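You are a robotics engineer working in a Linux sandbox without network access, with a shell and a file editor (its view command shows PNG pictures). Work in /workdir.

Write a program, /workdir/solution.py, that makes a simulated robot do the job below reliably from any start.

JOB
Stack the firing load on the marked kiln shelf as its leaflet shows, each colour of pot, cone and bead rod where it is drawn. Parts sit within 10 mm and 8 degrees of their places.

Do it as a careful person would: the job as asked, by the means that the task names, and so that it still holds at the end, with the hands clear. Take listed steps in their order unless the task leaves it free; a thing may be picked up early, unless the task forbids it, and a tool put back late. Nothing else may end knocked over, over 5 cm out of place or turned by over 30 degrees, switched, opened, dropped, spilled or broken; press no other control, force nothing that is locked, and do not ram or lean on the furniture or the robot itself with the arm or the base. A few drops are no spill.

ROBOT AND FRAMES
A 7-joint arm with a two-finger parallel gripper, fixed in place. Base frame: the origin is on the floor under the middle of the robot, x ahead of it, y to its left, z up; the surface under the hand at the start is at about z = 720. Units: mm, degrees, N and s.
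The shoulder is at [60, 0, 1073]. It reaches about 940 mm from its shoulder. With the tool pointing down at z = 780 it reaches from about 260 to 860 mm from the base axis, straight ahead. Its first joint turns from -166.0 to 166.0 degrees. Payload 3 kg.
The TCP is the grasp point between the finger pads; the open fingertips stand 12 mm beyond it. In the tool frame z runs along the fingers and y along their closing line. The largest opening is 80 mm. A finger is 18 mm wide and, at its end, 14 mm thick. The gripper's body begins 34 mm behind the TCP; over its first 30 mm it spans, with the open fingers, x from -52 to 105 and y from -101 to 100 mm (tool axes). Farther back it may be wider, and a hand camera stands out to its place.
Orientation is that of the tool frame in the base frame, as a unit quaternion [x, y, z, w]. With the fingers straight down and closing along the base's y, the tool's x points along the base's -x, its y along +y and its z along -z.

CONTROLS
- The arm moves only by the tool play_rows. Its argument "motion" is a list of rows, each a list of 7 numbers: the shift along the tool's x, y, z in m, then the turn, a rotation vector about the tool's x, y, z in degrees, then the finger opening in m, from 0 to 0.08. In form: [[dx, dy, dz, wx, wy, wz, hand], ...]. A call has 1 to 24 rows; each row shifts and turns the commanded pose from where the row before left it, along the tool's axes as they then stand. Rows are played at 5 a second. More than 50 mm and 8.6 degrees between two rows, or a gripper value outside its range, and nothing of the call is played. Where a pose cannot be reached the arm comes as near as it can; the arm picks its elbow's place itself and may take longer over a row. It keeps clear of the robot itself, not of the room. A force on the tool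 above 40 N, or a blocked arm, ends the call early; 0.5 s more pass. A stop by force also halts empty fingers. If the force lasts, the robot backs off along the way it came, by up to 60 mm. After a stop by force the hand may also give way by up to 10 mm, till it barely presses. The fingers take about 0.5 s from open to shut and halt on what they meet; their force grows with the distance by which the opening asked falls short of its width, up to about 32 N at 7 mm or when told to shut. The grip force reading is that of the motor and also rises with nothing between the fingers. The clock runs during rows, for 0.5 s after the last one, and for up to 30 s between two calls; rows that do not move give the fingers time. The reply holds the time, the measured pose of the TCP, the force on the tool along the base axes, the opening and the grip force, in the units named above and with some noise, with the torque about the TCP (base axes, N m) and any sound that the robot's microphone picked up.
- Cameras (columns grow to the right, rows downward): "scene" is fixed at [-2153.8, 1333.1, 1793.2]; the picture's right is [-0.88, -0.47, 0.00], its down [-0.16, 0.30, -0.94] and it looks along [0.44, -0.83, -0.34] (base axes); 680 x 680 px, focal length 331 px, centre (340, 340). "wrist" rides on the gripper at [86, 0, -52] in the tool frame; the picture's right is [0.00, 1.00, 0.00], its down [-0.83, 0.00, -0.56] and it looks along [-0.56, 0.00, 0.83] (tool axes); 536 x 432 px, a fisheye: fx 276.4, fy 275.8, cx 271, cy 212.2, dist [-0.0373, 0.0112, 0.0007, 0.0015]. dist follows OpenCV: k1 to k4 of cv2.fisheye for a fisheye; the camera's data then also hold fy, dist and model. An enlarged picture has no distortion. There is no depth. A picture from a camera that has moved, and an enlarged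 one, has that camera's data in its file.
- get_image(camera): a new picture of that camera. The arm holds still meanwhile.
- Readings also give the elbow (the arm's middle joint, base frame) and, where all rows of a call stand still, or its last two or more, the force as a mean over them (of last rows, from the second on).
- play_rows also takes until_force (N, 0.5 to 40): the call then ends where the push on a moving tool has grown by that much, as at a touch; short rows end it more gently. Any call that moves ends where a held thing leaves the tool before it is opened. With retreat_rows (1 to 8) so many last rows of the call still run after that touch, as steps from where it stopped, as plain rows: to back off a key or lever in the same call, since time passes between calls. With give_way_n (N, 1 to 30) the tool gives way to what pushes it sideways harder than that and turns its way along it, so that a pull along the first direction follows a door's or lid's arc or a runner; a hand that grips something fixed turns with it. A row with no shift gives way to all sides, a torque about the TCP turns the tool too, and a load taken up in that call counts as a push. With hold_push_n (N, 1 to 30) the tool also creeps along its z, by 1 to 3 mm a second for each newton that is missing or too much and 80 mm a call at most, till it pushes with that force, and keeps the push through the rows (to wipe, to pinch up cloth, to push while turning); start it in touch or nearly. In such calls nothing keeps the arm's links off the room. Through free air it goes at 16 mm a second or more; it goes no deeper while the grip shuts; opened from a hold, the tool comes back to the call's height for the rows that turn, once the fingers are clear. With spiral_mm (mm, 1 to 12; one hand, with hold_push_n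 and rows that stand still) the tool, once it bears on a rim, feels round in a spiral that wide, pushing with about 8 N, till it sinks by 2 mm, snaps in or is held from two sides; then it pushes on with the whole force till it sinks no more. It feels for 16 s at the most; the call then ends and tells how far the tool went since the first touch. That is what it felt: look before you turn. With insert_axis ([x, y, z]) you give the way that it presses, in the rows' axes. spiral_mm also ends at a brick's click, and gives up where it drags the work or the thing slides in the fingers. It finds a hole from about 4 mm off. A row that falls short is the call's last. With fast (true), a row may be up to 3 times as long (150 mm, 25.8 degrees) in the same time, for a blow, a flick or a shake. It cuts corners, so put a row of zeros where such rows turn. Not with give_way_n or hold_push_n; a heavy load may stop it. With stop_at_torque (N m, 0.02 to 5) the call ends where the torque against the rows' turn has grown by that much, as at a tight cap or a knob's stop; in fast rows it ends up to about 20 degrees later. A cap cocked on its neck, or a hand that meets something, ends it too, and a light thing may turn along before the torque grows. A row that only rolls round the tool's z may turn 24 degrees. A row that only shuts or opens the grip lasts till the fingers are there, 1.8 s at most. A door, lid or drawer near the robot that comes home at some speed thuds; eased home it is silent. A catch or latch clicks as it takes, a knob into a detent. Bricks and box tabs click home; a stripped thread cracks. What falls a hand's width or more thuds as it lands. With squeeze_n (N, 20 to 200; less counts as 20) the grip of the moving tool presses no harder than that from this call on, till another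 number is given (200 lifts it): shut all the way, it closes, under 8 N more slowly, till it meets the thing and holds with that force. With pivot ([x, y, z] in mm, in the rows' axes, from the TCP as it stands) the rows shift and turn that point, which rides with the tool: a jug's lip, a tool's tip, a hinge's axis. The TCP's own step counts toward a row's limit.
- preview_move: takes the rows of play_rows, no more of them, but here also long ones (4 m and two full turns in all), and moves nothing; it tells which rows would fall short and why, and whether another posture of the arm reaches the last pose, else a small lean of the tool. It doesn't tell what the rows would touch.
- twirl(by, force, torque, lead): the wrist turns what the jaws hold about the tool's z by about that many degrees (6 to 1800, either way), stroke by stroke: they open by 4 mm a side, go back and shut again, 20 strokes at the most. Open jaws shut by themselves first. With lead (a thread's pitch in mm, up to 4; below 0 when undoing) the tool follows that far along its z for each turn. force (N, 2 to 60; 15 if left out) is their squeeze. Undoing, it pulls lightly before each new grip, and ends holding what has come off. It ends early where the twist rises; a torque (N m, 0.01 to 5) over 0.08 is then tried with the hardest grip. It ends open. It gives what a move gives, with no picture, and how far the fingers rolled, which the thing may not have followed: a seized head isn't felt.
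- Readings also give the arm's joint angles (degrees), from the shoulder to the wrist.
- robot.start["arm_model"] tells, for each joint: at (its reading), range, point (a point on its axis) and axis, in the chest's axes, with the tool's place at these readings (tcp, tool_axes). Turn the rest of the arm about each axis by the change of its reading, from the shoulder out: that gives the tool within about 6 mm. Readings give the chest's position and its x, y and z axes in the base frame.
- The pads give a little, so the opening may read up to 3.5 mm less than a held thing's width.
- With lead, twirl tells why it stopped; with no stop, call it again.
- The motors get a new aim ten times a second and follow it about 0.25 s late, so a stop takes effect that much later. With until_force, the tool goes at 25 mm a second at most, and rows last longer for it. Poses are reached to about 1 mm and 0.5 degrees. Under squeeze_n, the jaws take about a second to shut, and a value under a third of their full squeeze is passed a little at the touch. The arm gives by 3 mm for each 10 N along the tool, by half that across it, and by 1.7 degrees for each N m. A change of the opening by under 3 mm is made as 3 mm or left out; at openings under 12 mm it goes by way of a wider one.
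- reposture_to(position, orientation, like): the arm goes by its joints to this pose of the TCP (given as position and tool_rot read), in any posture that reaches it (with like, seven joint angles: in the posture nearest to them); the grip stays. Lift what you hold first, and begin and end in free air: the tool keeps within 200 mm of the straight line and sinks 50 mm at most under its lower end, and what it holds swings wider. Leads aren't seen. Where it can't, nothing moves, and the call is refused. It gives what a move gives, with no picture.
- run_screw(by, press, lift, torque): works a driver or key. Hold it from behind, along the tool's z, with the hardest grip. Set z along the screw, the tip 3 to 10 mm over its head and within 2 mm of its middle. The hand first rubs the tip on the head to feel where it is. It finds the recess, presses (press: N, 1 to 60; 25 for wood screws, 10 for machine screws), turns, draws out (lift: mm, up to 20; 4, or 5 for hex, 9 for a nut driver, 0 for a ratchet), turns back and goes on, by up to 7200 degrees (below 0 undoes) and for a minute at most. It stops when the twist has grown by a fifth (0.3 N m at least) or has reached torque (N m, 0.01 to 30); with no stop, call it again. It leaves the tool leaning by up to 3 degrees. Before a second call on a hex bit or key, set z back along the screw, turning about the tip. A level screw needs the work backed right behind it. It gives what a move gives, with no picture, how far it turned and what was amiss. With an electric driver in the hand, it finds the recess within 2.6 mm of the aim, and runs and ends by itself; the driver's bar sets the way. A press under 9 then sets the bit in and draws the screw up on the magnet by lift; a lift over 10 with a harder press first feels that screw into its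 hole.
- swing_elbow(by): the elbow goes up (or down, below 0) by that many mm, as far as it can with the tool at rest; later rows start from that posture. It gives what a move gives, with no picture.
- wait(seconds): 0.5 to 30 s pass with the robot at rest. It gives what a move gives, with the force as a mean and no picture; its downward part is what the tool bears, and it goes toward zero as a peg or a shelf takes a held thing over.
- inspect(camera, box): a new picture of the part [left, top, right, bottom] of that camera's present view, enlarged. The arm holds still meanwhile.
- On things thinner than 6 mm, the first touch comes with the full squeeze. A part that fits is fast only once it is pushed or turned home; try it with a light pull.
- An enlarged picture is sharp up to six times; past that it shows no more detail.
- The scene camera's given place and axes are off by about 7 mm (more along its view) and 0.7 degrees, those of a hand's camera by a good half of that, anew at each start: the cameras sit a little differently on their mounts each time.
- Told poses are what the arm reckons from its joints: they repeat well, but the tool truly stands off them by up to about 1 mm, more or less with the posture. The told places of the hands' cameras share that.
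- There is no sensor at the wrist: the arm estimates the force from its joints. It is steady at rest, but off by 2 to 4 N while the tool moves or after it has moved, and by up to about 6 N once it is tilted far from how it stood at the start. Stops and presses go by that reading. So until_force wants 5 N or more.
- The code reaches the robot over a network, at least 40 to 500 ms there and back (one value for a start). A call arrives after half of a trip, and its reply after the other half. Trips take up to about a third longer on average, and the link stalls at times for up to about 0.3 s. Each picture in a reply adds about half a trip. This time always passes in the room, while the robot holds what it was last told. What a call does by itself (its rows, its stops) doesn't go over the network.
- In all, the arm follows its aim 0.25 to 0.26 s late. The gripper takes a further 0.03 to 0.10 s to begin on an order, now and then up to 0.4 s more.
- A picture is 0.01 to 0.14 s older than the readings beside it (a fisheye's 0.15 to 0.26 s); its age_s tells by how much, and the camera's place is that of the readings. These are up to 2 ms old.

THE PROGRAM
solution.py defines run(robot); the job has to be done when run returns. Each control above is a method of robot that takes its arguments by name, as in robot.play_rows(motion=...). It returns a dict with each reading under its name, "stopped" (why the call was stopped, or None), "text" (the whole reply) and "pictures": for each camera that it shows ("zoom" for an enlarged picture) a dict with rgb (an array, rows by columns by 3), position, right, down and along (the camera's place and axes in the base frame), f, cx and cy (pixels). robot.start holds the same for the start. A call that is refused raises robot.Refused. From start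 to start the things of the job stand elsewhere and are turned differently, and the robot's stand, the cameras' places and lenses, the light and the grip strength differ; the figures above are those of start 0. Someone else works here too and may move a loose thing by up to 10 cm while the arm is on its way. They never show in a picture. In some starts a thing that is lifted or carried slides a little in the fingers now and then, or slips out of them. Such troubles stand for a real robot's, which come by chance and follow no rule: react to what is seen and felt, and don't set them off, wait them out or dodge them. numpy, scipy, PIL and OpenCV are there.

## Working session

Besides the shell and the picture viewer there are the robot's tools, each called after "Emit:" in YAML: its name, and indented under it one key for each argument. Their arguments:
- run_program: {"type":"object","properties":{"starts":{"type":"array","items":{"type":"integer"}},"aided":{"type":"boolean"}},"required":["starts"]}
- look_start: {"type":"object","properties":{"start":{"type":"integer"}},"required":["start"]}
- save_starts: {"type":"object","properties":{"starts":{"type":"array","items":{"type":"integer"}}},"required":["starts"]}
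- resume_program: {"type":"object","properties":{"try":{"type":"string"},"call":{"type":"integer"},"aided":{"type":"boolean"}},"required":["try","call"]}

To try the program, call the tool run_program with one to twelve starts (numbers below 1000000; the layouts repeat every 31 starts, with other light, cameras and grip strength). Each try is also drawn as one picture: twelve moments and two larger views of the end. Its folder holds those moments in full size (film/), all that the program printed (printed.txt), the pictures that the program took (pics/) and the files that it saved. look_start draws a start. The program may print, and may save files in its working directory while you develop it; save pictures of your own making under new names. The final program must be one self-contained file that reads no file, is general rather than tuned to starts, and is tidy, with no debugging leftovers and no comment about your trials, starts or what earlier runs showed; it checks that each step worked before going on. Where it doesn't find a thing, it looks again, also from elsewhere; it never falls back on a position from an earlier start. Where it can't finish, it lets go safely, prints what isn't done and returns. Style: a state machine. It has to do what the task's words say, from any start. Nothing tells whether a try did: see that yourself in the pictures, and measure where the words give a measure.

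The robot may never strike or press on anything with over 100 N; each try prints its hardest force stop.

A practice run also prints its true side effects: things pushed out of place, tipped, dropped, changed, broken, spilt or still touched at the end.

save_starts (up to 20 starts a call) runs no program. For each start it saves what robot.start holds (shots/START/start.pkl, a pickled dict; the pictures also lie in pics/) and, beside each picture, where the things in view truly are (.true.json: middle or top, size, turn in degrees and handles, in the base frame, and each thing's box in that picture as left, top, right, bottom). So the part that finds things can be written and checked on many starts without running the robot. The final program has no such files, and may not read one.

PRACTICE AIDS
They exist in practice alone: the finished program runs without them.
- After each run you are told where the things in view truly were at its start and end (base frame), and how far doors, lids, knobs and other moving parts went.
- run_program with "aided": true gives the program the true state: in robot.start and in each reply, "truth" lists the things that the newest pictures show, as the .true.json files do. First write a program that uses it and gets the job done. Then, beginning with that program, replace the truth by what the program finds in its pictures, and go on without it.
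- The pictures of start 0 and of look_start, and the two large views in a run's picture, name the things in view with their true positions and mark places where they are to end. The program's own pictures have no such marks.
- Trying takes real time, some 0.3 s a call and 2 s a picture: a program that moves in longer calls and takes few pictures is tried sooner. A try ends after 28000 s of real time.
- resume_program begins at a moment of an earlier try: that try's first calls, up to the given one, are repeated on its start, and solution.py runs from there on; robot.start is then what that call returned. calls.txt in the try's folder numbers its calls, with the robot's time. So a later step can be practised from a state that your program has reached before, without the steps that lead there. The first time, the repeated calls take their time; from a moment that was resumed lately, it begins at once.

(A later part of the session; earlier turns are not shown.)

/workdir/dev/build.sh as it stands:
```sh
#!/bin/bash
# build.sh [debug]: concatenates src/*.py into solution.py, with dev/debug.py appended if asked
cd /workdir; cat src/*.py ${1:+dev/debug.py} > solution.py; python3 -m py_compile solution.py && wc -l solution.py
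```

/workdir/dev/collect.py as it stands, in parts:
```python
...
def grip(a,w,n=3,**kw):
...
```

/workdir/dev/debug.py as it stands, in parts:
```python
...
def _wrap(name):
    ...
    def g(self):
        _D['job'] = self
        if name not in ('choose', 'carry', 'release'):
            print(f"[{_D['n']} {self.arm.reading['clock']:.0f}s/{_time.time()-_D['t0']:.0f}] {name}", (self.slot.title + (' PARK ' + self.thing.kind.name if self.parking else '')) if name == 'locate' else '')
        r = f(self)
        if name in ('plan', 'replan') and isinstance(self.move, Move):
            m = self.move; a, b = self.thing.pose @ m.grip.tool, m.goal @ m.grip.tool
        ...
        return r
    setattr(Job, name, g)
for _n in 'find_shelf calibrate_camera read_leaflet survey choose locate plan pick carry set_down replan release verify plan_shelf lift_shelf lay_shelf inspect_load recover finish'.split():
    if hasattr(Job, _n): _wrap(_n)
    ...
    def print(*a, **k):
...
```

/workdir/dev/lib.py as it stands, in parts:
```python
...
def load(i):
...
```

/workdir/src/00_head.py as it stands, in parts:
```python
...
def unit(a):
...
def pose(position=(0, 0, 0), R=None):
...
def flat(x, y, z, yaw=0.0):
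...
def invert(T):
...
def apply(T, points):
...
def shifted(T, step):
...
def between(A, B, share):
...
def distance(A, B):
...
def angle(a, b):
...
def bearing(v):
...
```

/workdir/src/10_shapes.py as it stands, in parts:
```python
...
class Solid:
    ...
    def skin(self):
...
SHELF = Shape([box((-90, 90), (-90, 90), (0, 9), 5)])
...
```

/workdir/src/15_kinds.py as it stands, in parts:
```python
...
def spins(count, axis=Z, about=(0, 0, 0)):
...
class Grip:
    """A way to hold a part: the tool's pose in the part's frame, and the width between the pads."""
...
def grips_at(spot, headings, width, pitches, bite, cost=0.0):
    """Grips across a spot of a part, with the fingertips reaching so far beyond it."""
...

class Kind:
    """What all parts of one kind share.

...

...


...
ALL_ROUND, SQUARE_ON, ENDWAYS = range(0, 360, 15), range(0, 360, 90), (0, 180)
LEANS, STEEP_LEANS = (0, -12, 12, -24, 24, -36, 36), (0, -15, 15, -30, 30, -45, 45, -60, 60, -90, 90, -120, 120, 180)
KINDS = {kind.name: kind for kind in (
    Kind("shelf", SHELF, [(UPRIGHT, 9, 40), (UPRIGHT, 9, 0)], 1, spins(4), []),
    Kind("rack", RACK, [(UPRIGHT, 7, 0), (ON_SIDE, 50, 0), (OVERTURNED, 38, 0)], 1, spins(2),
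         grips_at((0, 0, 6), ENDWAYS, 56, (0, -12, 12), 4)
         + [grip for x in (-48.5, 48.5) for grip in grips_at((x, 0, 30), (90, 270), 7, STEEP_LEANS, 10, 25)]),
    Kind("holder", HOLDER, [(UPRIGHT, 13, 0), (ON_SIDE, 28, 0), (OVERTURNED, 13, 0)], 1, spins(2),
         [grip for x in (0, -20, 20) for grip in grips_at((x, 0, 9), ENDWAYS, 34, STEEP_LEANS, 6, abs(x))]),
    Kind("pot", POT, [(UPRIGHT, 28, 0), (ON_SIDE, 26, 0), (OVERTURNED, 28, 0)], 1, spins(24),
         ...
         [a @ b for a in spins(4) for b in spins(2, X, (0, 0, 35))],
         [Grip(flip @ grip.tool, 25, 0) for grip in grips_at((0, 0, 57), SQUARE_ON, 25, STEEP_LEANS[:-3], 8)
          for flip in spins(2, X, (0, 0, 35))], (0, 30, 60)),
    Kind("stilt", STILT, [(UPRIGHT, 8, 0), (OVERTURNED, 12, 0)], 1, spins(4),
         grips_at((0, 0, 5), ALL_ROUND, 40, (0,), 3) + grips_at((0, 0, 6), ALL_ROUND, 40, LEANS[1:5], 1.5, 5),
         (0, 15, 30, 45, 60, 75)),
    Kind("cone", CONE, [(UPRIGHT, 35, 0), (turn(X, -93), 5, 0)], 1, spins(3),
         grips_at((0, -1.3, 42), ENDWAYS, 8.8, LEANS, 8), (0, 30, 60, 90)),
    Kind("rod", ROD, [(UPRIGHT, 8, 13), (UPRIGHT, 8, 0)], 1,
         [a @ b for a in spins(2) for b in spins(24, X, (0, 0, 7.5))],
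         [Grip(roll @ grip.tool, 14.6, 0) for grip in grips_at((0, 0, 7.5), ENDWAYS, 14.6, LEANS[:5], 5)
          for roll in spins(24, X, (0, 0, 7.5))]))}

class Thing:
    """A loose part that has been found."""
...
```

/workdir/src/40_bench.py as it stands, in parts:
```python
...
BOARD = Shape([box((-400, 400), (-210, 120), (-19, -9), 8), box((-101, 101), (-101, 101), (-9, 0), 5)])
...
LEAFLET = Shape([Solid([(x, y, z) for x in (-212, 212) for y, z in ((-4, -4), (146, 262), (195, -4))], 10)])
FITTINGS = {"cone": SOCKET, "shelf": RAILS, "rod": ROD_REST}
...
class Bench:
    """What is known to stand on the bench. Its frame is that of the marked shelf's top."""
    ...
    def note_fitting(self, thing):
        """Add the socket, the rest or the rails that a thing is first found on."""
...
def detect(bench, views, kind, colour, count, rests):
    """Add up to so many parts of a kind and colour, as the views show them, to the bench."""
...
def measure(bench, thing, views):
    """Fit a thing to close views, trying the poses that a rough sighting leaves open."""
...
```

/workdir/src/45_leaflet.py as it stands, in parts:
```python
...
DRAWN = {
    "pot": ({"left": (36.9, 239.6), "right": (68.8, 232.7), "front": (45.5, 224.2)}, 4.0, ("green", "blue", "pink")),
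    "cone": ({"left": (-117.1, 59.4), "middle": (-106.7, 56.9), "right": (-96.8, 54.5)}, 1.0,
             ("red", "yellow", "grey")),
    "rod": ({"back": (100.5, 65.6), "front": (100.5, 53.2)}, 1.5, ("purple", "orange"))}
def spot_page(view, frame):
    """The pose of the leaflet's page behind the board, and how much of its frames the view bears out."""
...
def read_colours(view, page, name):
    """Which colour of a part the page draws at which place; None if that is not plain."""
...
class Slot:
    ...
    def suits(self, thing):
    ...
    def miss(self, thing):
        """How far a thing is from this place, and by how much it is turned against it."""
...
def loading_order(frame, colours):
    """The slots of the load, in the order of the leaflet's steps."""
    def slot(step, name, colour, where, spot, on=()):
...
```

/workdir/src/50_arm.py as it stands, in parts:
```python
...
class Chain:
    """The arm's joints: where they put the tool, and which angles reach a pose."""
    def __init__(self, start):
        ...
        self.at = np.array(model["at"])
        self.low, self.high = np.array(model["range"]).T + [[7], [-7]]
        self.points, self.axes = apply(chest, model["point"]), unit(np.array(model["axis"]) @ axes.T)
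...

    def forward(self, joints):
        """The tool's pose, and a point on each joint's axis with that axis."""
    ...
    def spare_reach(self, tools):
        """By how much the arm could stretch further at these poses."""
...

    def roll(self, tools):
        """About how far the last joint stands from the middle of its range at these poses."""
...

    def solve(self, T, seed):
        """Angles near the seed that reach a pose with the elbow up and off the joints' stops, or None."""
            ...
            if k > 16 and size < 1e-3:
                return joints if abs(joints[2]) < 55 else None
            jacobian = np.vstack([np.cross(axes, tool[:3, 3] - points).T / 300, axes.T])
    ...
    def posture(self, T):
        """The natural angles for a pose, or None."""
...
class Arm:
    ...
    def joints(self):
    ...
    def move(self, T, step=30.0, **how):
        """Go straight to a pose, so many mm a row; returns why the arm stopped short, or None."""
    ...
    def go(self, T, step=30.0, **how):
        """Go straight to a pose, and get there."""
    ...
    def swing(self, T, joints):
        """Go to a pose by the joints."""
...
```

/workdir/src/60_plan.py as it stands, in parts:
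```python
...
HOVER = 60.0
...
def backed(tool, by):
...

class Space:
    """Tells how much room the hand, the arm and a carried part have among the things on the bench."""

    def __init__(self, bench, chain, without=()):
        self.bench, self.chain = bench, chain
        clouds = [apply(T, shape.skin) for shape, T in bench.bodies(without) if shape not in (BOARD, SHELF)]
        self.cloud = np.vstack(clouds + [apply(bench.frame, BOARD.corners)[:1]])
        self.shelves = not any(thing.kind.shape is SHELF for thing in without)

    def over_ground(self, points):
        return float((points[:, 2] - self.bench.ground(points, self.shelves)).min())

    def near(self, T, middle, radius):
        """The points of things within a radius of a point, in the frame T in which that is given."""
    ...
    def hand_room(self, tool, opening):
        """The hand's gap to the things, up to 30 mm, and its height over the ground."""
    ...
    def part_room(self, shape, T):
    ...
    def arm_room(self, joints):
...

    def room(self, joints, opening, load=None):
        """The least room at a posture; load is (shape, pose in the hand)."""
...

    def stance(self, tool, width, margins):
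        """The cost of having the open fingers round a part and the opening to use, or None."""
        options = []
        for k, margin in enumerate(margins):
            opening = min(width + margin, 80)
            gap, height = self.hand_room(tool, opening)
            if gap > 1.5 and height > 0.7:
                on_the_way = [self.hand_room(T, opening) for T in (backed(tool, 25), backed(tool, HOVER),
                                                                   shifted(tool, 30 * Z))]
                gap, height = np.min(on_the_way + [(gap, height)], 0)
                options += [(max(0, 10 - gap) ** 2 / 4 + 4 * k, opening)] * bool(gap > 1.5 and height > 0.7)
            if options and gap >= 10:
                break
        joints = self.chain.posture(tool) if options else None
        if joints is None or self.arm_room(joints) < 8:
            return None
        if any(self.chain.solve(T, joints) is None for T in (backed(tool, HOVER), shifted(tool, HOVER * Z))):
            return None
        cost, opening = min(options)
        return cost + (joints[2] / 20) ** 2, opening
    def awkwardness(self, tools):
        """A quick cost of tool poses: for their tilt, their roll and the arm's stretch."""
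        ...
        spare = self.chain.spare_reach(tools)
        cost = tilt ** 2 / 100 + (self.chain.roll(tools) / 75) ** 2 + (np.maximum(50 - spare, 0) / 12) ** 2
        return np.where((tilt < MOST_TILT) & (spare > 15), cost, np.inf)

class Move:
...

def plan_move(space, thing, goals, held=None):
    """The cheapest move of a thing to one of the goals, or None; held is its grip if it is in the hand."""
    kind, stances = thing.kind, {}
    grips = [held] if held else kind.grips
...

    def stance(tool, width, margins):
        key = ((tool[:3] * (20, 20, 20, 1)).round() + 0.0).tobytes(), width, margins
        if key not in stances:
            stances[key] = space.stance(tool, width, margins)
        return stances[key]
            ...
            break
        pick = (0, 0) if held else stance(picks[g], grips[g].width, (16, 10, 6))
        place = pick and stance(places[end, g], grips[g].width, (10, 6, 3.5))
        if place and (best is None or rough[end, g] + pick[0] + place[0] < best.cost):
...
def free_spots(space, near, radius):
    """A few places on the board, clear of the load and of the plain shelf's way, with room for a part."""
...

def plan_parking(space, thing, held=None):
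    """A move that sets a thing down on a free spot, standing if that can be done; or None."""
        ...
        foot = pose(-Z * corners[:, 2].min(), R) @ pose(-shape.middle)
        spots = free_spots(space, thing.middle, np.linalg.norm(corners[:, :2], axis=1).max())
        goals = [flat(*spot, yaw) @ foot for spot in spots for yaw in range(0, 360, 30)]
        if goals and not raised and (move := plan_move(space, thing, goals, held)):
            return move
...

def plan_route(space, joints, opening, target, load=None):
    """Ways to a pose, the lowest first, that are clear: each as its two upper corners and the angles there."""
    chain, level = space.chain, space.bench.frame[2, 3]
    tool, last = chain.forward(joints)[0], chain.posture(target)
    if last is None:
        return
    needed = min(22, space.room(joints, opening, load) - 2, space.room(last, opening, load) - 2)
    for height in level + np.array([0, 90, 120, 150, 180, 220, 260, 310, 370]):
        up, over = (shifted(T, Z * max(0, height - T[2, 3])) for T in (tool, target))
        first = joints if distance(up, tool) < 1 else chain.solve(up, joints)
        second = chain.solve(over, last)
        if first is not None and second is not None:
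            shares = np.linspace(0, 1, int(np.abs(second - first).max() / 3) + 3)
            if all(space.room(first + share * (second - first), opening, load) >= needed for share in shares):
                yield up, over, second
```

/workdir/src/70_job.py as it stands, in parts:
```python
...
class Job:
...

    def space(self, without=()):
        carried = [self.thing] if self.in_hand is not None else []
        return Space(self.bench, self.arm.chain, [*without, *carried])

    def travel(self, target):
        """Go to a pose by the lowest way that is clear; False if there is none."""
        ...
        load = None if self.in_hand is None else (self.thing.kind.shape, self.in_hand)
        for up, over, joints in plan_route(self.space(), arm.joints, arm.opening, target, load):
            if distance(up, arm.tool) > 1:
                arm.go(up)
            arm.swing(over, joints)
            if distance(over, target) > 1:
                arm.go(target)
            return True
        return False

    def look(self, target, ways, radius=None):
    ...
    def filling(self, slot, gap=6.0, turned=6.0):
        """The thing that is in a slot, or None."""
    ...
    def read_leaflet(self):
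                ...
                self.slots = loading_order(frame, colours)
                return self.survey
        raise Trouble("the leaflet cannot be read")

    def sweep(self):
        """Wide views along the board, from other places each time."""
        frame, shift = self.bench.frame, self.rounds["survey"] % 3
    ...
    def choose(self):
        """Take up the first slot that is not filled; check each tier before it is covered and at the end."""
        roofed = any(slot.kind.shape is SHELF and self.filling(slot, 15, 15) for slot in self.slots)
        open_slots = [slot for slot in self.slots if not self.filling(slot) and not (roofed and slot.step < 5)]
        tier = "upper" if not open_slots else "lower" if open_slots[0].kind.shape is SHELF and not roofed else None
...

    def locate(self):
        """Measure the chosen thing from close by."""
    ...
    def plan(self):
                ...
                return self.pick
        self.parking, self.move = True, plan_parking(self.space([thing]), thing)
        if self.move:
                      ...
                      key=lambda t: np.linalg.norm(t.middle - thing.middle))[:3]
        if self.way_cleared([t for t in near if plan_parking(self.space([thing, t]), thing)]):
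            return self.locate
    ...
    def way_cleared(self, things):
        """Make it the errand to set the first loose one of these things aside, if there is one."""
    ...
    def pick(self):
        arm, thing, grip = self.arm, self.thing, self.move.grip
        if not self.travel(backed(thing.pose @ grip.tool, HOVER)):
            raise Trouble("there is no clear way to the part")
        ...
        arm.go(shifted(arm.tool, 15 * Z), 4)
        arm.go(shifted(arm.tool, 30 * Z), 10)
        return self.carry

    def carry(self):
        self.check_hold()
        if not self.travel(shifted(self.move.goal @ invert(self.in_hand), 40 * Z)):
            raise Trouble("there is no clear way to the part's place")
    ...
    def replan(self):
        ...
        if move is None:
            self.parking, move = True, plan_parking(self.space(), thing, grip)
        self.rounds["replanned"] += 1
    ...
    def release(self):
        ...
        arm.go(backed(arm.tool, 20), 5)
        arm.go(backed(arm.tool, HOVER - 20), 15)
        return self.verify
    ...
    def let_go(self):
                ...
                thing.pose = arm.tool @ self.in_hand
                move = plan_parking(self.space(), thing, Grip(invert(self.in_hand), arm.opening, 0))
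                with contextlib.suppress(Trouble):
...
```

```bash
cd /workdir/dev; export OMP_NUM_THREADS=1; cat > t_scene.py <<'E'
# builds and caches bench scenes for the planner tests
from lib import *
WANT=[('shelf','white',1),('rack','tan',1),('holder','clay',1),('pot','green',1),('pot','blue',1),('pot','pink',1),('post','tan',3),('stilt','clay',3),('cone','red',1),('cone','yellow',1),('cone','grey',1),('rod','purple',1),('rod','orange',1)]
for i in map(int,sys.argv[1:]):
    d=load(i); b=Bench(d['S']); sv=[l['view'] for l in d['log'] if l['tag']=='survey']
    lv=[l['view'] for l in d['log'] if l['tag']=='leaf'][0]; page,_=spot_page(lv,d['S'])
    cols={n:read_colours(lv,page,n) for n in DRAWN}
    for k,c,n in WANT: detect(b,sv,KINDS[k],c,n,range(KINDS[k].usual))
    for th in b.things:
        ts=[t for t in d['truth'] if t['name'].endswith(th.kind.name) and t['views'] and np.linalg.norm(th.middle-t['centre'])<30]
        th.close=bool(ts)
        if ts: th.pose=measure(b,th,ts[0]['views'])[1]
    st={k:v for k,v in d['start'].items() if k!='pictures'}
    pickle.dump(dict(S=d['S'],page=page,cols=cols,start=st,things=[(t.kind.name,t.colour,t.pose,t.close) for t in b.things]),open(f'scene{i}.pkl','wb'))
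E
(python3 t_scene.py 0 1 2 3 4 & python3 t_scene.py 5 6 7 8 9; wait)
cat > t_plan.py <<'E'
from lib import *
def scene(i):
    s=pickle.load(open(f'/workdir/dev/scene{i}.pkl','rb')); b=Bench(s['S']); page=s['page']; b.fixed.append((LEAFLET,flat(*page[:3,3],bearing(page[:3,0]))))
    b.things=[Thing(KINDS[k],c,T) for k,c,T,_ in s['things']]
    for t in b.things: b.note_fitting(t)
    return b,loading_order(s['S'],s['cols']),Chain(s['start'])
def why(sp,tool,width,margins):
    r=[tuple(np.round(sp.hand_room(T,min(80,width+margins[-1])),1).tolist()) for T in (tool,backed(tool,25),backed(tool,HOVER),shifted(tool,30*Z))]
    j=sp.chain.posture(tool)
    return r, None if j is None else (j.round().tolist(),round(sp.arm_room(j))), None if j is None else [sp.chain.solve(T,j) is not None for T in (backed(tool,HOVER),shifted(tool,HOVER*Z))]
if __name__=='__main__':
  for i in map(int,sys.argv[1:]):
    b,slots,ch=scene(i); done=[]; o=[]
    for s in slots:
        th=min((t for t in b.things if s.suits(t) and t not in done),key=lambda t:s.miss(t)[0]); done.append(th)
        if s.kind.name!='shelf':
            t0=time.time(); sp=Space(b,ch,[th]); m=plan_move(sp,th,[s.pose]); tag=''
            if not m: m=plan_parking(sp,th); tag='PARK'
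            if m:
                a,c=th.pose@m.grip.tool,m.goal@m.grip.tool
                r=next(plan_route(sp,ch.posture(shifted(a,45*Z)),m.grip.width,shifted(c,40*Z),(th.kind.shape,invert(m.grip.tool))),None)
                if m.cost>12 or tag or not r: o.append(f"{s.kind.name}{tag}:{m.cost:.0f}/{angle(a[:3,2],-Z):.0f}>{angle(c[:3,2],-Z):.0f}/h{r and round(r[1][2,3]-739)}/{time.time()-t0:.0f}s")
            else:
                o.append(s.kind.name+':NONE')
                if os.environ.get('WHY'):
                    print(i,s.title,'at',th.middle,apply(invert(b.frame),th.middle),'tilt',angle(th.pose[:3,2],Z))
                    gs=sorted(th.kind.grips,key=lambda g:sp.awkwardness(th.pose@g.tool)+g.cost)[:3]
                    for g in gs: print('   ',round(float(sp.awkwardness(th.pose@g.tool)),1),why(sp,th.pose@g.tool,g.width,(16,10,6)))
        th.pose=s.pose
    print(i,' '.join(o),flush=True)
E
(WHY=1 python3 t_plan.py 0 1 2 3 4 > /tmp/a.txt & WHY=1 python3 t_plan.py 5 6 7 8 9 > /tmp/b.txt; wait); cat /tmp/a.txt /tmp/b.txt
```

```text
0 clay stilt (front) at [ 615.18 -545.75  734.61] [405.97  29.97  -3.47] tilt 27.14055559461329
    5.1 ([(19.7, 4.8), (30.0, 29.3), (30.0, 63.6), (30.0, 34.8)], ([-47.0, 68.0, 2.0, 59.0, 12.0, 50.0, 13.0], 130), [True, True])
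    5.7 ([(20.3, 0.5), (22.2, 24.3), (30.0, 57.8), (28.0, 30.5)], ([-49.0, 68.0, 3.0, 61.0, 19.0, 49.0, -7.0], 124), [True, True])
    6.5 ([(29.9, 4.8), (30.0, 29.3), (30.0, 63.6), (30.0, 34.8)], ([-51.0, 69.0, 8.0, 60.0, 4.0, 49.0, -164.0], 129), [True, True])
0 clay holder (front) at [ 420.34 -159.59  737.41] [  20.05 -165.33   -0.67] tilt 0.04106969683762057
    0.8 ([(-0.6, -38.7), (4.0, -13.7), (30.0, 21.3), (4.0, -8.7)], ([-24.0, 23.0, -0.0, 153.0, -1.0, 3.0, -113.0], 122), [True, True])
    2.2 ([(-3.7, -38.7), (4.0, -13.7), (30.0, 21.3), (4.0, -8.7)], ([-19.0, 24.0, -2.0, 153.0, 12.0, 4.0, 57.0], 114), [True, True])
    3.1 ([(-14.9, -48.3), (-12.1, -24.1), (17.3, 9.7), (-6.4, -18.3)], ([-32.0, 24.0, 7.0, 147.0, 35.0, 19.0, -149.0], 119), [True, True])
0 stilt:NONE pot:28/30>30/h259/0s postPARK:0/1>0/h119/0s rack:26/1>0/h150/0s holder:NONE rod:22/6>30/h179/2s
1 clay stilt (right) at [847.55  77.05 736.38] [404.25  67.19  -2.42] tilt 31.468652453094514
    14.7 ([(-9.9, -2.8), (7.2, 20.0), (30.0, 52.0), (12.9, 27.2)], ([-1.0, 74.0, 3.0, 50.0, 25.0, 57.0, -15.0], 108), [True, True])
    17.3 ([(4.1, -2.8), (9.0, 20.0), (30.0, 52.0), (13.7, 27.2)], ([-10.0, 76.0, 22.0, 50.0, 3.0, 55.0, -187.0], 104), [True, True])
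    inf ([(9.0, 2.9), (30.0, 24.8), (30.0, 54.7), (30.0, 32.9)], None, None)
1 clay holder (front) at [321.06 197.8  735.45] [ -54.27 -218.33   -3.35] tilt 16.18705141644241
    3.5 ([(20.2, 0.0), (30.0, 24.0), (30.0, 57.6), (30.0, 30.0)], None, None)
    4.2 ([(26.2, 0.1), (30.0, 23.8), (30.0, 57.1), (30.0, 30.1)], ([-20.0, 35.0, 48.0, 165.0, 27.0, -18.0, -159.0], 144), [False, False])
    4.8 ([(20.2, 0.5), (30.0, 24.5), (30.0, 58.1), (30.0, 30.5)], None, None)
1 yellow cone (middle) at [308.27 300.18 759.79] [-135.52 -154.75   20.99] tilt 0.16954721040191867
    0.1 ([(2.3, -6.7), (14.4, 18.3), (30.0, 53.3), (14.4, 23.3)], ([50.0, 16.0, -0.0, 156.0, -1.0, 8.0, -24.0], 145), [True, True])
    1.5 ([(-4.4, -14.2), (14.4, 10.2), (27.3, 44.5), (14.3, 15.8)], ([51.0, 17.0, -1.0, 149.0, -11.0, 25.0, -13.0], 148), [True, True])
    1.5 ([(8.7, -0.9), (14.5, 23.6), (30.0, 91.3), (15.2, 29.1)], ([28.0, 20.0, 20.0, 161.0, 7.0, -10.0, -35.0], 144), [True, True])
1 stilt:NONE pot:27/30>30/h260/0s holder:NONE cone:37/36>36/h168/1s cone:NONE rod:21/0>30/h180/2s
2 clay holder (front) at [281.08 233.24 735.51] [ -55.69 -221.86   -3.31] tilt 17.033124326197097
    3.1 ([(30.0, -0.1), (30.0, 23.8), (30.0, 57.3), (30.0, 29.9)], None, None)
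    4.5 ([(25.4, -2.1), (25.4, 21.3), (30.0, 54.0), (29.8, 27.9)], None, None)
    6.1 ([(30.0, -1.7), (30.0, 21.1), (30.0, 53.0), (30.0, 28.3)], None, None)
2 holder:NONE rod:21/2>30/h180/2s
3 yellow cone (middle) at [270.79 265.72 758.11] [-135.36 -154.92   19.59] tilt 0.9921249171569816
    0.0 ([(-0.5, -9.5), (18.3, 15.5), (30.0, 50.5), (18.6, 20.5)], ([52.0, 13.0, 2.0, 164.0, 11.0, 2.0, -46.0], 143), [True, True])
    1.3 ([(-3.9, -16.5), (18.3, 8.0), (30.0, 47.3), (18.6, 13.5)], ([51.0, 13.0, -0.0, 158.0, -20.0, 19.0, -19.0], 147), [True, True])
    1.6 ([(1.5, -9.1), (18.3, 15.3), (30.0, 55.1), (18.6, 20.9)], ([1.0, 26.0, 55.0, 163.0, 55.0, -16.0, -93.0], 138), [False, True])
3 rack:45/30>30/h150/0s holder:37/17>0/h260/0s cone:20/24>24/h168/0s cone:NONE rod:21/1>30/h180/2s
4 clay stilt (left) at [278.6  182.04 737.95] [ -72.14 -208.24   -0.41] tilt 0.11605441869522876
    0.0 ([(22.0, 3.0), (24.0, 28.0), (30.0, 63.0), (24.3, 33.0)], None, None)
    0.0 ([(25.0, 3.1), (26.6, 28.1), (30.0, 63.1), (26.9, 33.1)], None, None)
    0.1 ([(14.4, 3.0), (16.7, 28.0), (30.0, 63.0), (20.6, 33.0)], None, None)
4 stilt:NONE cone:15/24>24/h168/0s rod:21/1>30/h179/2s
5 clay holder (front) at [413.88 -91.86 734.24] [   1.91 -221.51   -4.37] tilt 20.945089814305778
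    5.1 ([(30.0, -3.5), (30.0, 19.9), (30.0, 52.6), (30.0, 26.5)], None, None)
    6.9 ([(30.0, -3.4), (30.0, 20.0), (30.0, 52.7), (30.0, 26.6)], None, None)
    6.9 ([(30.0, -4.4), (30.0, 18.2), (30.0, 50.0), (30.0, 25.6)], None, None)
5 holder:NONE rod:22/6>30/h180/2s
6 rack:26/1>0/h151/0s cone:31/25>24/h370/0s rod:21/2>30/h180/2s
7 yellow cone (middle) at [273.82 335.32 758.68] [-134.36 -155.2    20.48] tilt 0.4314506089339133
    0.2 ([(2.2, -6.9), (12.1, 18.1), (30.0, 53.1), (11.9, 23.1)], ([57.0, 17.0, -0.0, 154.0, -2.0, 8.0, -12.0], 148), [True, True])
    1.6 ([(9.8, -1.0), (17.4, 56.5), (30.0, 90.7), (16.2, 29.0)], ([46.0, 20.0, 10.0, 160.0, 2.0, -11.0, -19.0], 146), [True, True])
    1.6 ([(-3.9, -14.4), (12.1, 10.0), (25.3, 44.2), (11.9, 15.6)], ([58.0, 18.0, -0.0, 147.0, -7.0, 26.0, -7.0], 148), [True, True])
7 holder:23/0>0/h133/0s cone:17/24>24/h168/0s cone:NONE rod:21/1>30/h179/2s
8 yellow cone (middle) at [306.69 229.79 759.43] [-134.81 -155.14   20.93] tilt 0.15957283335816178
    0.0 ([(2.1, -6.9), (13.6, 18.1), (30.0, 53.1), (13.5, 23.1)], ([43.0, 13.0, -0.0, 165.0, -2.0, 3.0, -29.0], 145), [False, False])
    1.5 ([(8.9, -1.1), (15.8, 23.4), (30.0, 91.3), (15.4, 28.9)], None, None)
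    1.5 ([(-4.6, -14.4), (13.5, 10.0), (26.1, 44.2), (13.5, 15.6)], ([42.0, 13.0, -0.0, 158.0, -19.0, 20.0, -13.0], 148), [True, True])
8 postPARK:0/1>0/h120/0s cone:15/24>24/h168/0s cone:NONE rod:21/2>30/h180/2s
9 postPARK:0/1>0/h220/0s cone:13/12>12/h169/0s cone:13/24>24/h220/0s rod:21/1>30/h180/2s
```

```bash
cd /workdir; python3 - <<'E'
import re
def sub(f,a,b,n=1):
    s=open(f).read(); assert s.count(a)>=1,(f,a); open(f,'w').write(s.replace(a,b) if n==0 else s.replace(a,b,n))
K='src/15_kinds.py'
sub(K,'''class Kind:''','''def low_grips(x, headings, width, pitches, clear, cost=0.0):
    """Grips on a flat part that keep the fingertips so far over its foot."""
    heights = clear + 10 * np.abs(np.sin(np.radians(pitches))) + 8 * np.cos(np.radians(pitches))
    return [grip for pitch, z in zip(pitches, heights) for grip in grips_at((x, 0, z), headings, width, [pitch], 8, cost)]


def repeated(grips, turns):
    return [Grip(T @ grip.tool, grip.width, grip.cost) for grip in grips for T in turns]


class Kind:''')
sub(K,'''grips_at((0, 0, 6), ENDWAYS, 56, (0, -12, 12), 4)
''','''low_grips(0, ENDWAYS, 56, LEANS[:5], 2.5)
''')
sub(K,'''[grip for x in (0, -20, 20) for grip in grips_at((x, 0, 9), ENDWAYS, 34, STEEP_LEANS, 6, abs(x))]),''',
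'''[grip for x in (0, -20, 20) for clear in (3, 7, 10)
          for grip in low_grips(x, ENDWAYS, 34, STEEP_LEANS[:7], clear, abs(x) + (clear - 3) ** 2 / 3)]
         + grips_at((0, 0, 9), ENDWAYS, 34, STEEP_LEANS[7:], 4)),''')
sub(K,'''[Grip(flip @ grip.tool, 25, 0) for grip in grips_at((0, 0, 57), SQUARE_ON, 25, STEEP_LEANS[:-3], 8)
          for flip in spins(2, X, (0, 0, 35))], (0, 30, 60)),''','''repeated(grips_at((0, 0, 57), SQUARE_ON, 25, STEEP_LEANS[:-3], 8), spins(2, X, (0, 0, 35))), (0, 30, 60)),''')
sub(K,'''grips_at((0, 0, 5), ALL_ROUND, 40, (0,), 3) + grips_at((0, 0, 6), ALL_ROUND, 40, LEANS[1:5], 1.5, 5),''',
'''low_grips(0, ALL_ROUND, 40, LEANS, 2.3) + low_grips(0, ALL_ROUND, 40, LEANS[:5], 5, 15),''')
sub(K,'''grips_at((0, -1.3, 42), ENDWAYS, 8.8, LEANS, 8), (0, 30, 60, 90)),''','''repeated(grips_at((0, -1.3, 42), ENDWAYS, 8.8, LEANS, 8), spins(3)), (0, 30, 60, 90)),''')
sub(K,'''[Grip(roll @ grip.tool, 14.6, 0) for grip in grips_at((0, 0, 7.5), ENDWAYS, 14.6, LEANS[:5], 5)
          for roll in spins(24, X, (0, 0, 7.5))]))}''','''repeated(grips_at((0, 0, 7.5), ENDWAYS, 14.6, LEANS[:5], 5), spins(24, X, (0, 0, 7.5)))))}''')
A='src/50_arm.py'
sub(A,'''np.array(model["range"]).T + [[7], [-7]]''','''np.array(model["range"]).T + np.outer((1, -1), (7, 7, 7, 3, 7, 7, 7))''')
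sub(A,'''    def roll(self, tools):''','''    def eased(self, T):
        """The pose, moved away from the shoulder as far as the folded arm needs."""
        outward = unit((T[:3, 3] - self.shoulder) * (1, 1, 0))
        while self.stretch - self.spare_reach(T) < 235:
            T = shifted(T, 3 * outward)
        return T

    def roll(self, tools):''')
sub(A,'abs(joints[2]) < 55','abs(joints[2]) < 65')
P='src/60_plan.py'
s=open(P).read()
a=s.index('class Space:'); b=s.index('    def over_ground')
s=s[:a]+'''class Space:
    """Tells how much room the hand, the arm and a carried part have among the things on the bench.

    Some things may be left out, and slots that are yet to be filled may be counted in."""

    def __init__(self, bench, chain, without=(), slots=()):
        self.bench, self.chain = bench, chain
        bodies = [(shape, T) for shape, T in bench.bodies(without) if shape not in (BOARD, SHELF)]
        clouds = [apply(T, shape.skin) for shape, T in bodies + [(slot.kind.shape, slot.pose) for slot in slots]]
        self.cloud = np.vstack(clouds + [apply(bench.frame, BOARD.corners)[:1]])
        self.shelves = not any(thing.kind.shape is SHELF for thing in without)

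'''+s[b:]
a=s.index('    def room(self'); b=s.index('    def stance(')
s=s[:a]+'''    def tool_room(self, tool, opening, load=None):
        """The least room of the hand and of its load, which is given as (shape, pose in the hand)."""
        rooms = list(self.hand_room(tool, opening))
        if load:
            shape, T = load[0], tool @ load[1]
            rooms += [self.part_room(shape, T), self.over_ground(apply(T, shape.skin[::7]))]
        return min(rooms)

    def room(self, joints, opening, load=None):
        return min(self.arm_room(joints), self.tool_room(self.chain.forward(joints)[0], opening, load))

'''+s[b:]
s=s.replace('''        options = []
        for k, margin''','''        options = []
        way = [backed(tool, 22), self.chain.eased(backed(tool, HOVER)), self.chain.eased(shifted(tool, 30 * Z))]
        for k, margin''')
s=s.replace('''                on_the_way = [self.hand_room(T, opening) for T in (backed(tool, 25), backed(tool, HOVER),
                                                                   shifted(tool, 30 * Z))]
                gap, height = np.min(on_the_way + [(gap, height)], 0)
''','''                gap, height = np.min([self.hand_room(T, opening) for T in way] + [(gap, height)], 0)
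''')
s=s.replace('''        if joints is None or self.arm_room(joints) < 8:
            return None
        if any(self.chain.solve(T, joints) is None for T in (backed(tool, HOVER), shifted(tool, HOVER * Z))):
            return None
''','''        if joints is None or self.arm_room(joints) < 8 or any(self.chain.solve(T, joints) is None for T in way):
            return None
''')
s=s.replace('''        cost = tilt ** 2 / 100 + (self.chain.roll(tools) / 75) ** 2 + (np.maximum(50 - spare, 0) / 12) ** 2
''','''        strain = np.maximum(50 - spare, 0) + np.maximum(260 - self.chain.stretch + spare, 0)
        cost = tilt ** 2 / 100 + (self.chain.roll(tools) / 75) ** 2 + (strain / 12) ** 2
''')
s=s.replace('''def plan_move(space, thing, goals, held=None):
    """The cheapest move of a thing to one of the goals, or None; held is its grip if it is in the hand."""
''','''def plan_move(space, thing, goals, held=None, there=None):
    """The cheapest move of a thing to one of the goals, or None.

    held is its grip if it is in the hand; there is the space at the goals if that is a narrower one."""
''')
s=s.replace('''    def stance(tool, width, margins):
        key''','''    def stance(where, tool, width, margins):
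        key''').replace("stances[key] = space.stance(tool","stances[key] = where.stance(tool")
s=s.replace("stance(picks[g], grips","stance(space, picks[g], grips").replace("stance(places[end, g], grips","stance(there or space, places[end, g], grips")
s=s.replace('''def plan_parking(space, thing, held=None):''','''def plan_parking(space, there, thing, held=None):''').replace("free_spots(space, thing.middle","free_spots(there, thing.middle").replace("plan_move(space, thing, goals, held)):","plan_move(space, thing, goals, held, there)):")
a=s.index('def plan_route(')
s=s[:a]+'''def plan_route(space, joints, opening, target, load=None):
    """The lowest clear way to a pose, as its two upper corners and the angles at the second; or None."""
    chain, level = space.chain, space.bench.frame[2, 3]
    tool, last = chain.forward(joints)[0], chain.posture(target)
    if last is None:
        return None

    def rises_freely(low, high):
        needed = min(space.tool_room(low, opening, load), 4) - 2
        return all(space.tool_room(between(low, high, share), opening, load) > needed for share in (0.25, 0.5, 0.75))

    for height in level + np.array([0, 90, 120, 150, 180, 220, 260, 310, 370]):
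        up, over = (chain.eased(shifted(T, Z * max(0, height - T[2, 3]))) for T in (tool, target))
        first = joints if distance(up, tool) < 1 else chain.solve(up, joints)
        second = chain.solve(over, last)
        if first is not None and second is not None:
            shares = np.linspace(0, 1, int(np.abs(second - first).max() / 3) + 3)
            if (all(space.room(first + share * (second - first), opening, load) > 18 for share in shares)
                    and rises_freely(tool, up) and rises_freely(target, over)):
                return up, over, second
    return None


'''
open(P,'w').write(s)
E
cd dev; export OMP_NUM_THREADS=1
python3 - <<'E'
s=open('t_plan.py').read()
s=s.replace("plan_parking(sp,th)","plan_parking(sp,Space(b,ch,[th],[x for x in slots if x.step<=5]),th)").replace("next(plan_route(sp,ch.posture(shifted(a,45*Z)),m.grip.width,shifted(c,40*Z),(th.kind.shape,invert(m.grip.tool))),None)","plan_route(sp,ch.posture(ch.eased(shifted(a,45*Z))),m.grip.width,shifted(c,40*Z),(th.kind.shape,invert(m.grip.tool)))")
open('t_plan.py','w').write(s)
E
(WHY=1 python3 t_plan.py 0 1 2 3 4 > /tmp/a.txt & WHY=1 python3 t_plan.py 5 6 7 8 9 > /tmp/b.txt; wait); cat /tmp/a.txt /tmp/b.txt
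```

```text
0 clay holder (front) at [ 420.34 -159.59  737.41] [  20.05 -165.33   -0.67] tilt 0.04106969683762057
    0.8 ([(-0.6, -38.7), (4.0, -13.7), (30.0, 21.3), (4.0, -8.7)], ([-24.0, 23.0, -0.0, 153.0, -1.0, 3.0, -113.0], 122), [True, True])
    2.2 ([(-3.7, -38.7), (4.0, -13.7), (30.0, 21.3), (4.0, -8.7)], ([-19.0, 24.0, -2.0, 153.0, 12.0, 4.0, 57.0], 114), [True, True])
    3.1 ([(-13.8, -45.9), (-10.3, -21.8), (19.4, 12.1), (-4.3, -15.9)], ([-32.0, 23.0, 7.0, 147.0, 35.0, 19.0, -149.0], 122), [True, True])
0 stilt:14/11>24/h89/0s pot:28/30>30/h309/1s postPARK:0/1>0/h119/0s rack:26/1>0/h150/0s holder:NONE rod:22/6>30/h179/2s
1 stilt:31/6>36/h150/0s pot:27/30>30/h260/0s holder:21/18>15/h140/1s rod:21/0>30/h180/2s
2 holder:23/21>15/h140/0s rod:21/2>30/h180/2s
5 holder:33/25>15/h143/1s rod:22/6>30/h180/2s
6 rack:26/1>0/h151/0s rod:21/2>30/h180/2s
7 holder:23/0>0/h133/0s rod:21/1>30/h179/2s
8 postPARK:0/1>0/h120/0s rod:21/2>30/h180/2s
9 postPARK:0/1>0/h220/0s rod:21/1>30/h180/2sTraceback (most recent call last):
  File "/workdir/dev/t_plan.py", line 21, in <module>
    r=plan_route(sp,ch.posture(ch.eased(shifted(a,45*Z))),m.grip.width,shifted(c,40*Z),(th.kind.shape,invert(m.grip.tool)))
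  File "/workdir/src/60_plan.py", line 164, in plan_route
    tool, last = chain.forward(joints)[0], chain.posture(target)
                 ~~~~~~~~~~~~~^^^^^^^^
  File "/workdir/src/50_arm.py", line 21, in forward
    turns = Rotation.from_rotvec(self.axes * np.radians(joints - self.at)[:, None]).as_matrix()
                                                        ~~~~~~~^~~~~~~~~
TypeError: unsupported operand type(s) for -: 'NoneType' and 'float'
```

```bash
cd /workdir; cat > dev/ed.py <<'E'
def sub(f,a,b):
    f='/workdir/'+f; s=open(f).read(); assert s.count(a)==1,(f,s.count(a),a); open(f,'w').write(s.replace(a,b))
def cut(f,a,b,new):
    "replaces from the text a up to (not including) the text b"
    f='/workdir/'+f; s=open(f).read(); assert s.count(a)==1,(f,s.count(a),a); i=s.index(a); j=s.index(b,i+len(a)); open(f,'w').write(s[:i]+new+s[j:])
E
cd dev; python3 - <<'E'
from ed import *
P='src/60_plan.py'; J='src/70_job.py'; A='src/50_arm.py'
sub(P,'''way = [backed(tool, 22), self.chain.eased(backed(tool, HOVER)), self.chain.eased(shifted(tool, 30 * Z))]''',
'''way = [self.chain.eased(backed(tool, HOVER)), backed(tool, 22), self.chain.eased(shifted(tool, 40 * Z))]''')
cut(P,'''        joints = self.chain.posture(tool) if options''','''        cost, opening = min(options)''','''        joints = self.chain.posture(way[0]) if options else None
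        for T in (way[1], way[2], tool):
            joints = None if joints is None else self.chain.solve(T, joints)
        if joints is None or self.arm_room(joints) < 8:
            return None
''')
sub(J,'''    def space(self, without=()):
        carried = [self.thing] if self.in_hand is not None else []
        return Space(self.bench, self.arm.chain, [*without, *carried])
''','''    def space(self, without=(), step=0):
        """The room on the bench; with a step of the leaflet, as it will be once that step is done."""
        carried = [self.thing] if self.in_hand is not None else []
        to_come = [slot for slot in self.slots if slot.step <= step and not self.filling(slot)]
        return Space(self.bench, self.arm.chain, [*without, *carried], to_come)

    def parking_move(self, thing, held=None, without=()):
        """A move to a free spot from which the thing can be taken however high the load stands."""
        return plan_parking(self.space([thing, *without]), self.space([thing, *without], 5), thing, held)
''')
sub(J,'''        for up, over, joints in plan_route(self.space(), arm.joints, arm.opening, target, load):
            if distance(up, arm.tool) > 1:
                arm.go(up)
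            arm.swing(over, joints)
            if distance(over, target) > 1:
                arm.go(target)
            return True
        return False
''','''        route = plan_route(self.space(), arm.joints, arm.opening, target, load)
        if route:
            up, over, joints = route
            if distance(up, arm.tool) > 3:
                arm.go(up)
            arm.swing(over, joints)
            if distance(over, target) > 1:
                arm.go(target)
        return bool(route)
''')
sub(J,'''            return self.survey
        return self.choose

    def stayed''','''            return self.survey
        self.checked.discard("room")
        return self.choose

    def stayed''')
sub(J,'''        roofed = any(slot.kind.shape is SHELF and self.filling(slot, 15, 15) for slot in self.slots)
        open_slots''','''        if "room" not in self.checked:
            return self.make_room
        roofed = any(slot.kind.shape is SHELF and self.filling(slot, 15, 15) for slot in self.slots)
        open_slots''')
sub(J,'''    def locate(self):''','''    def make_room(self):
        """Set aside any part that the hand could no longer get at once the load under it stands."""
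        placed = [self.filling(slot) for slot in self.slots]
        steps = {t: next(slot.step for slot in self.slots if slot.suits(t)) for t in self.bench.things}
        for thing in sorted(self.bench.things, key=steps.get):
            if thing in placed or thing.kind.name in FITTINGS or distance(thing.pose, self.bench.frame) > 270:
                continue
            gone = [thing] + [t for t in steps if t not in placed and steps[t] < steps[thing]]
            now, later = (plan_move(space, thing, [thing.pose])
                          for space in (self.space([thing]), self.space(gone, steps[thing] - 1)))
            if now and (not later or later.cost > now.cost + 40) and self.way_cleared([thing]):
                return self.locate
        self.checked.add("room")
        return self.choose

    def locate(self):''')
sub(J,'''self.parking, self.move = True, plan_parking(self.space([thing]), thing)''','''self.parking, self.move = True, self.parking_move(thing)''')
sub(J,'''plan_parking(self.space([thing, t]), thing)]''','''self.parking_move(thing, without=[t])]''')
sub(J,'''True, plan_parking(self.space(), thing, grip)''','''True, self.parking_move(thing, grip)''')
sub(J,'''plan_parking(self.space(), thing, Grip(invert(self.in_hand), arm.opening, 0))''','''self.parking_move(thing, Grip(invert(self.in_hand), arm.opening, 0))''')
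sub(J,'''self.travel(backed(thing.pose @ grip.tool, HOVER))''','''self.travel(arm.chain.eased(backed(thing.pose @ grip.tool, HOVER)))''')
sub(J,'''        arm.go(shifted(arm.tool, 30 * Z), 10)
        return self.carry''','''        arm.go(arm.chain.eased(shifted(arm.tool, 25 * Z)), 10)
        return self.carry''')
sub(J,'''arm.go(backed(arm.tool, HOVER - 20), 15)''','''arm.go(arm.chain.eased(backed(arm.tool, HOVER - 20)), 15)''')
sub(J,'''self.travel(shifted(self.move.goal @ invert(self.in_hand), 40 * Z))''','''self.travel(self.arm.chain.eased(shifted(self.move.goal @ invert(self.in_hand), 40 * Z)))''')
sub('dev/debug.py',"survey choose locate","survey choose make_room locate")
sub('dev/debug.py',"(self.slot.title + (' PARK ' + self.thing.kind.name if self.parking else ''))","(('PARK ' + self.thing.kind.name if self.parking else self.slot.title))")
E
cd ..; dev/build.sh debug
```

```text
1850 solution.py
```

Emit:
run_program:
  starts: [1]
  aided: true

```text
start 1: the program ran to its end; ended at 1809 s after 1218 calls; force stops 0; side effects: none; picture: runs/011_start1/film.png
truly, at the start (base frame, mm): kiln stilt middle [565.0, 219.0, 737.0], turned -32.0 degrees; little pink pot middle [704.0, 223.0, 749.0], turned -45.0 degrees; little green pot middle [643.0, 283.0, 749.0], turned -45.0 degrees; tall kiln post middle [62.0, 498.0, 765.0], turned -158.0 degrees; tall kiln post middle [148.0, 523.0, 765.0], turned -49.0 degrees; tall kiln post middle [213.0, 439.0, 765.0], turned -86.0 degrees; plain kiln shelf middle [307.0, 541.0, 774.0], turned -45.0 degrees; cone holder middle [334.0, 257.0, 738.0], turned -93.0 degrees; red witness cone middle [267.0, 387.0, 759.0], turned -45.0 degrees; yellow witness cone middle [270.0, 334.0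, 759.0], turned -45.0 degrees; grey witness cone middle [225.0, 345.0, 759.0], turned -45.0 degrees; bead rack middle [455.0, 154.0, 751.0], turned -76.0 degrees; orange bead rod middle [622.0, 50.0, 750.0], turned -45.0 degrees; purple bead rod middle [587.0, 14.0, 750.0], turned -45.0 degrees; kiln board middle [445.0, 318.0, 745.0], turned -45.0 degrees; marked kiln shelf middle [477.0, 350.0, 734.0], turned -45.0 degrees
truly, at the end (base frame, mm): kiln stilt middle [461.0, 409.0, 746.0], turned 45.0 degrees; little pink pot middle [449.0, 322.0, 773.0], turned -22.0 degrees; kiln stilt middle [537.0, 333.0, 746.0], turned 46.0 degrees; little blue pot middle [460.0, 410.0, 773.0], turned -94.0 degrees; kiln stilt middle [450.0, 321.0, 746.0], turned -135.0 degrees; little green pot middle [537.0, 334.0, 773.0], turned -41.0 degrees; tall kiln post middle [379.0, 352.0, 774.0], turned -135.0 degrees; tall kiln post middle [478.0, 254.0, 774.0], turned -135.0 degrees; tall kiln post middle [527.0, 400.0, 774.0], turned -135.0 degrees; plain kiln shelf middle [307.0, 541.0, 774.0], turned -45.0 degrees; cone holder middle [676.0, 103.0, 738.0], turned -150.0 degrees; red witness cone middle [267.0, 387.0, 759.0], turned -45.0 degrees; yellow witness cone middle [270.0, 334.0, 759.0], turned -45.0 degrees; grey witness cone middle [225.0, 345.0, 759.0], turned -45.0 degrees; bead rack middle [455.0, 154.0, 751.0], turned -76.0 degrees; orange bead rod middle [622.0, 50.0, 750.0], turned -45.0 degrees
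[356] inspect_load: the tan post (right) is no longer in its place
[385] inspect_load: the tan post (right) is no longer in its place
[414] inspect_load: the tan post (right) is no longer in its place
[443] inspect_load: the tan post (right) is no longer in its place
[472] inspect_load: the tan post (right) is no longer in its place
[501] inspect_load: the tan post (right) is no longer in its place
[536] inspect_load: the tan post (right) is no longer in its place
[565] inspect_load: the tan post (right) is no longer in its place
[594] inspect_load: the tan post (right) is no longer in its place
[629] inspect_load: the tan post (right) is no longer in its place
[658] inspect_load: the tan post (right) is no longer in its place
[687] inspect_load: the tan post (right) is no longer in its place
[716] inspect_load: the tan post (right) is no longer in its place
[745] inspect_load: the tan post (right) is no longer in its place
[774] inspect_load: the tan post (right) is no longer in its place
[809] inspect_load: the tan post (right) is no longer in its place
[838] inspect_load: the tan post (right) is no longer in its place
[867] inspect_load: the tan post (right) is no longer in its place
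[896] inspect_load: the tan post (right) is no longer in its place
[925] inspect_load: the tan post (right) is no longer in its place
[954] inspect_load: the tan post (right) is no longer in its place
[983] inspect_load: the tan post (right) is no longer in its place
[1012] inspect_load: the tan post (right) is no longer in its place
[1041] inspect_load: the tan post (right) is no longer in its place
[1070] inspect_load: the tan post (right) is no longer in its place
[1099] inspect_load: the tan post (right) is no longer in its place
[1128] inspect_load: the tan post (right) is no longer in its place
[1157] inspect_load: the tan post (right) is no longer in its place
[1186] inspect_load: the tan post (right) is no longer in its place
[1215] inspect_load: the tan post (right) is no longer in its place
[1218] Not done: tan post (right), white shelf (on the posts), tan rack (back), clay holder (front), red cone (left), yellow cone (middle), grey cone (right), orange rod (front), purple rod (back).
[1218] calls 1218 pics 337 real 1398 clock 1808.8
```

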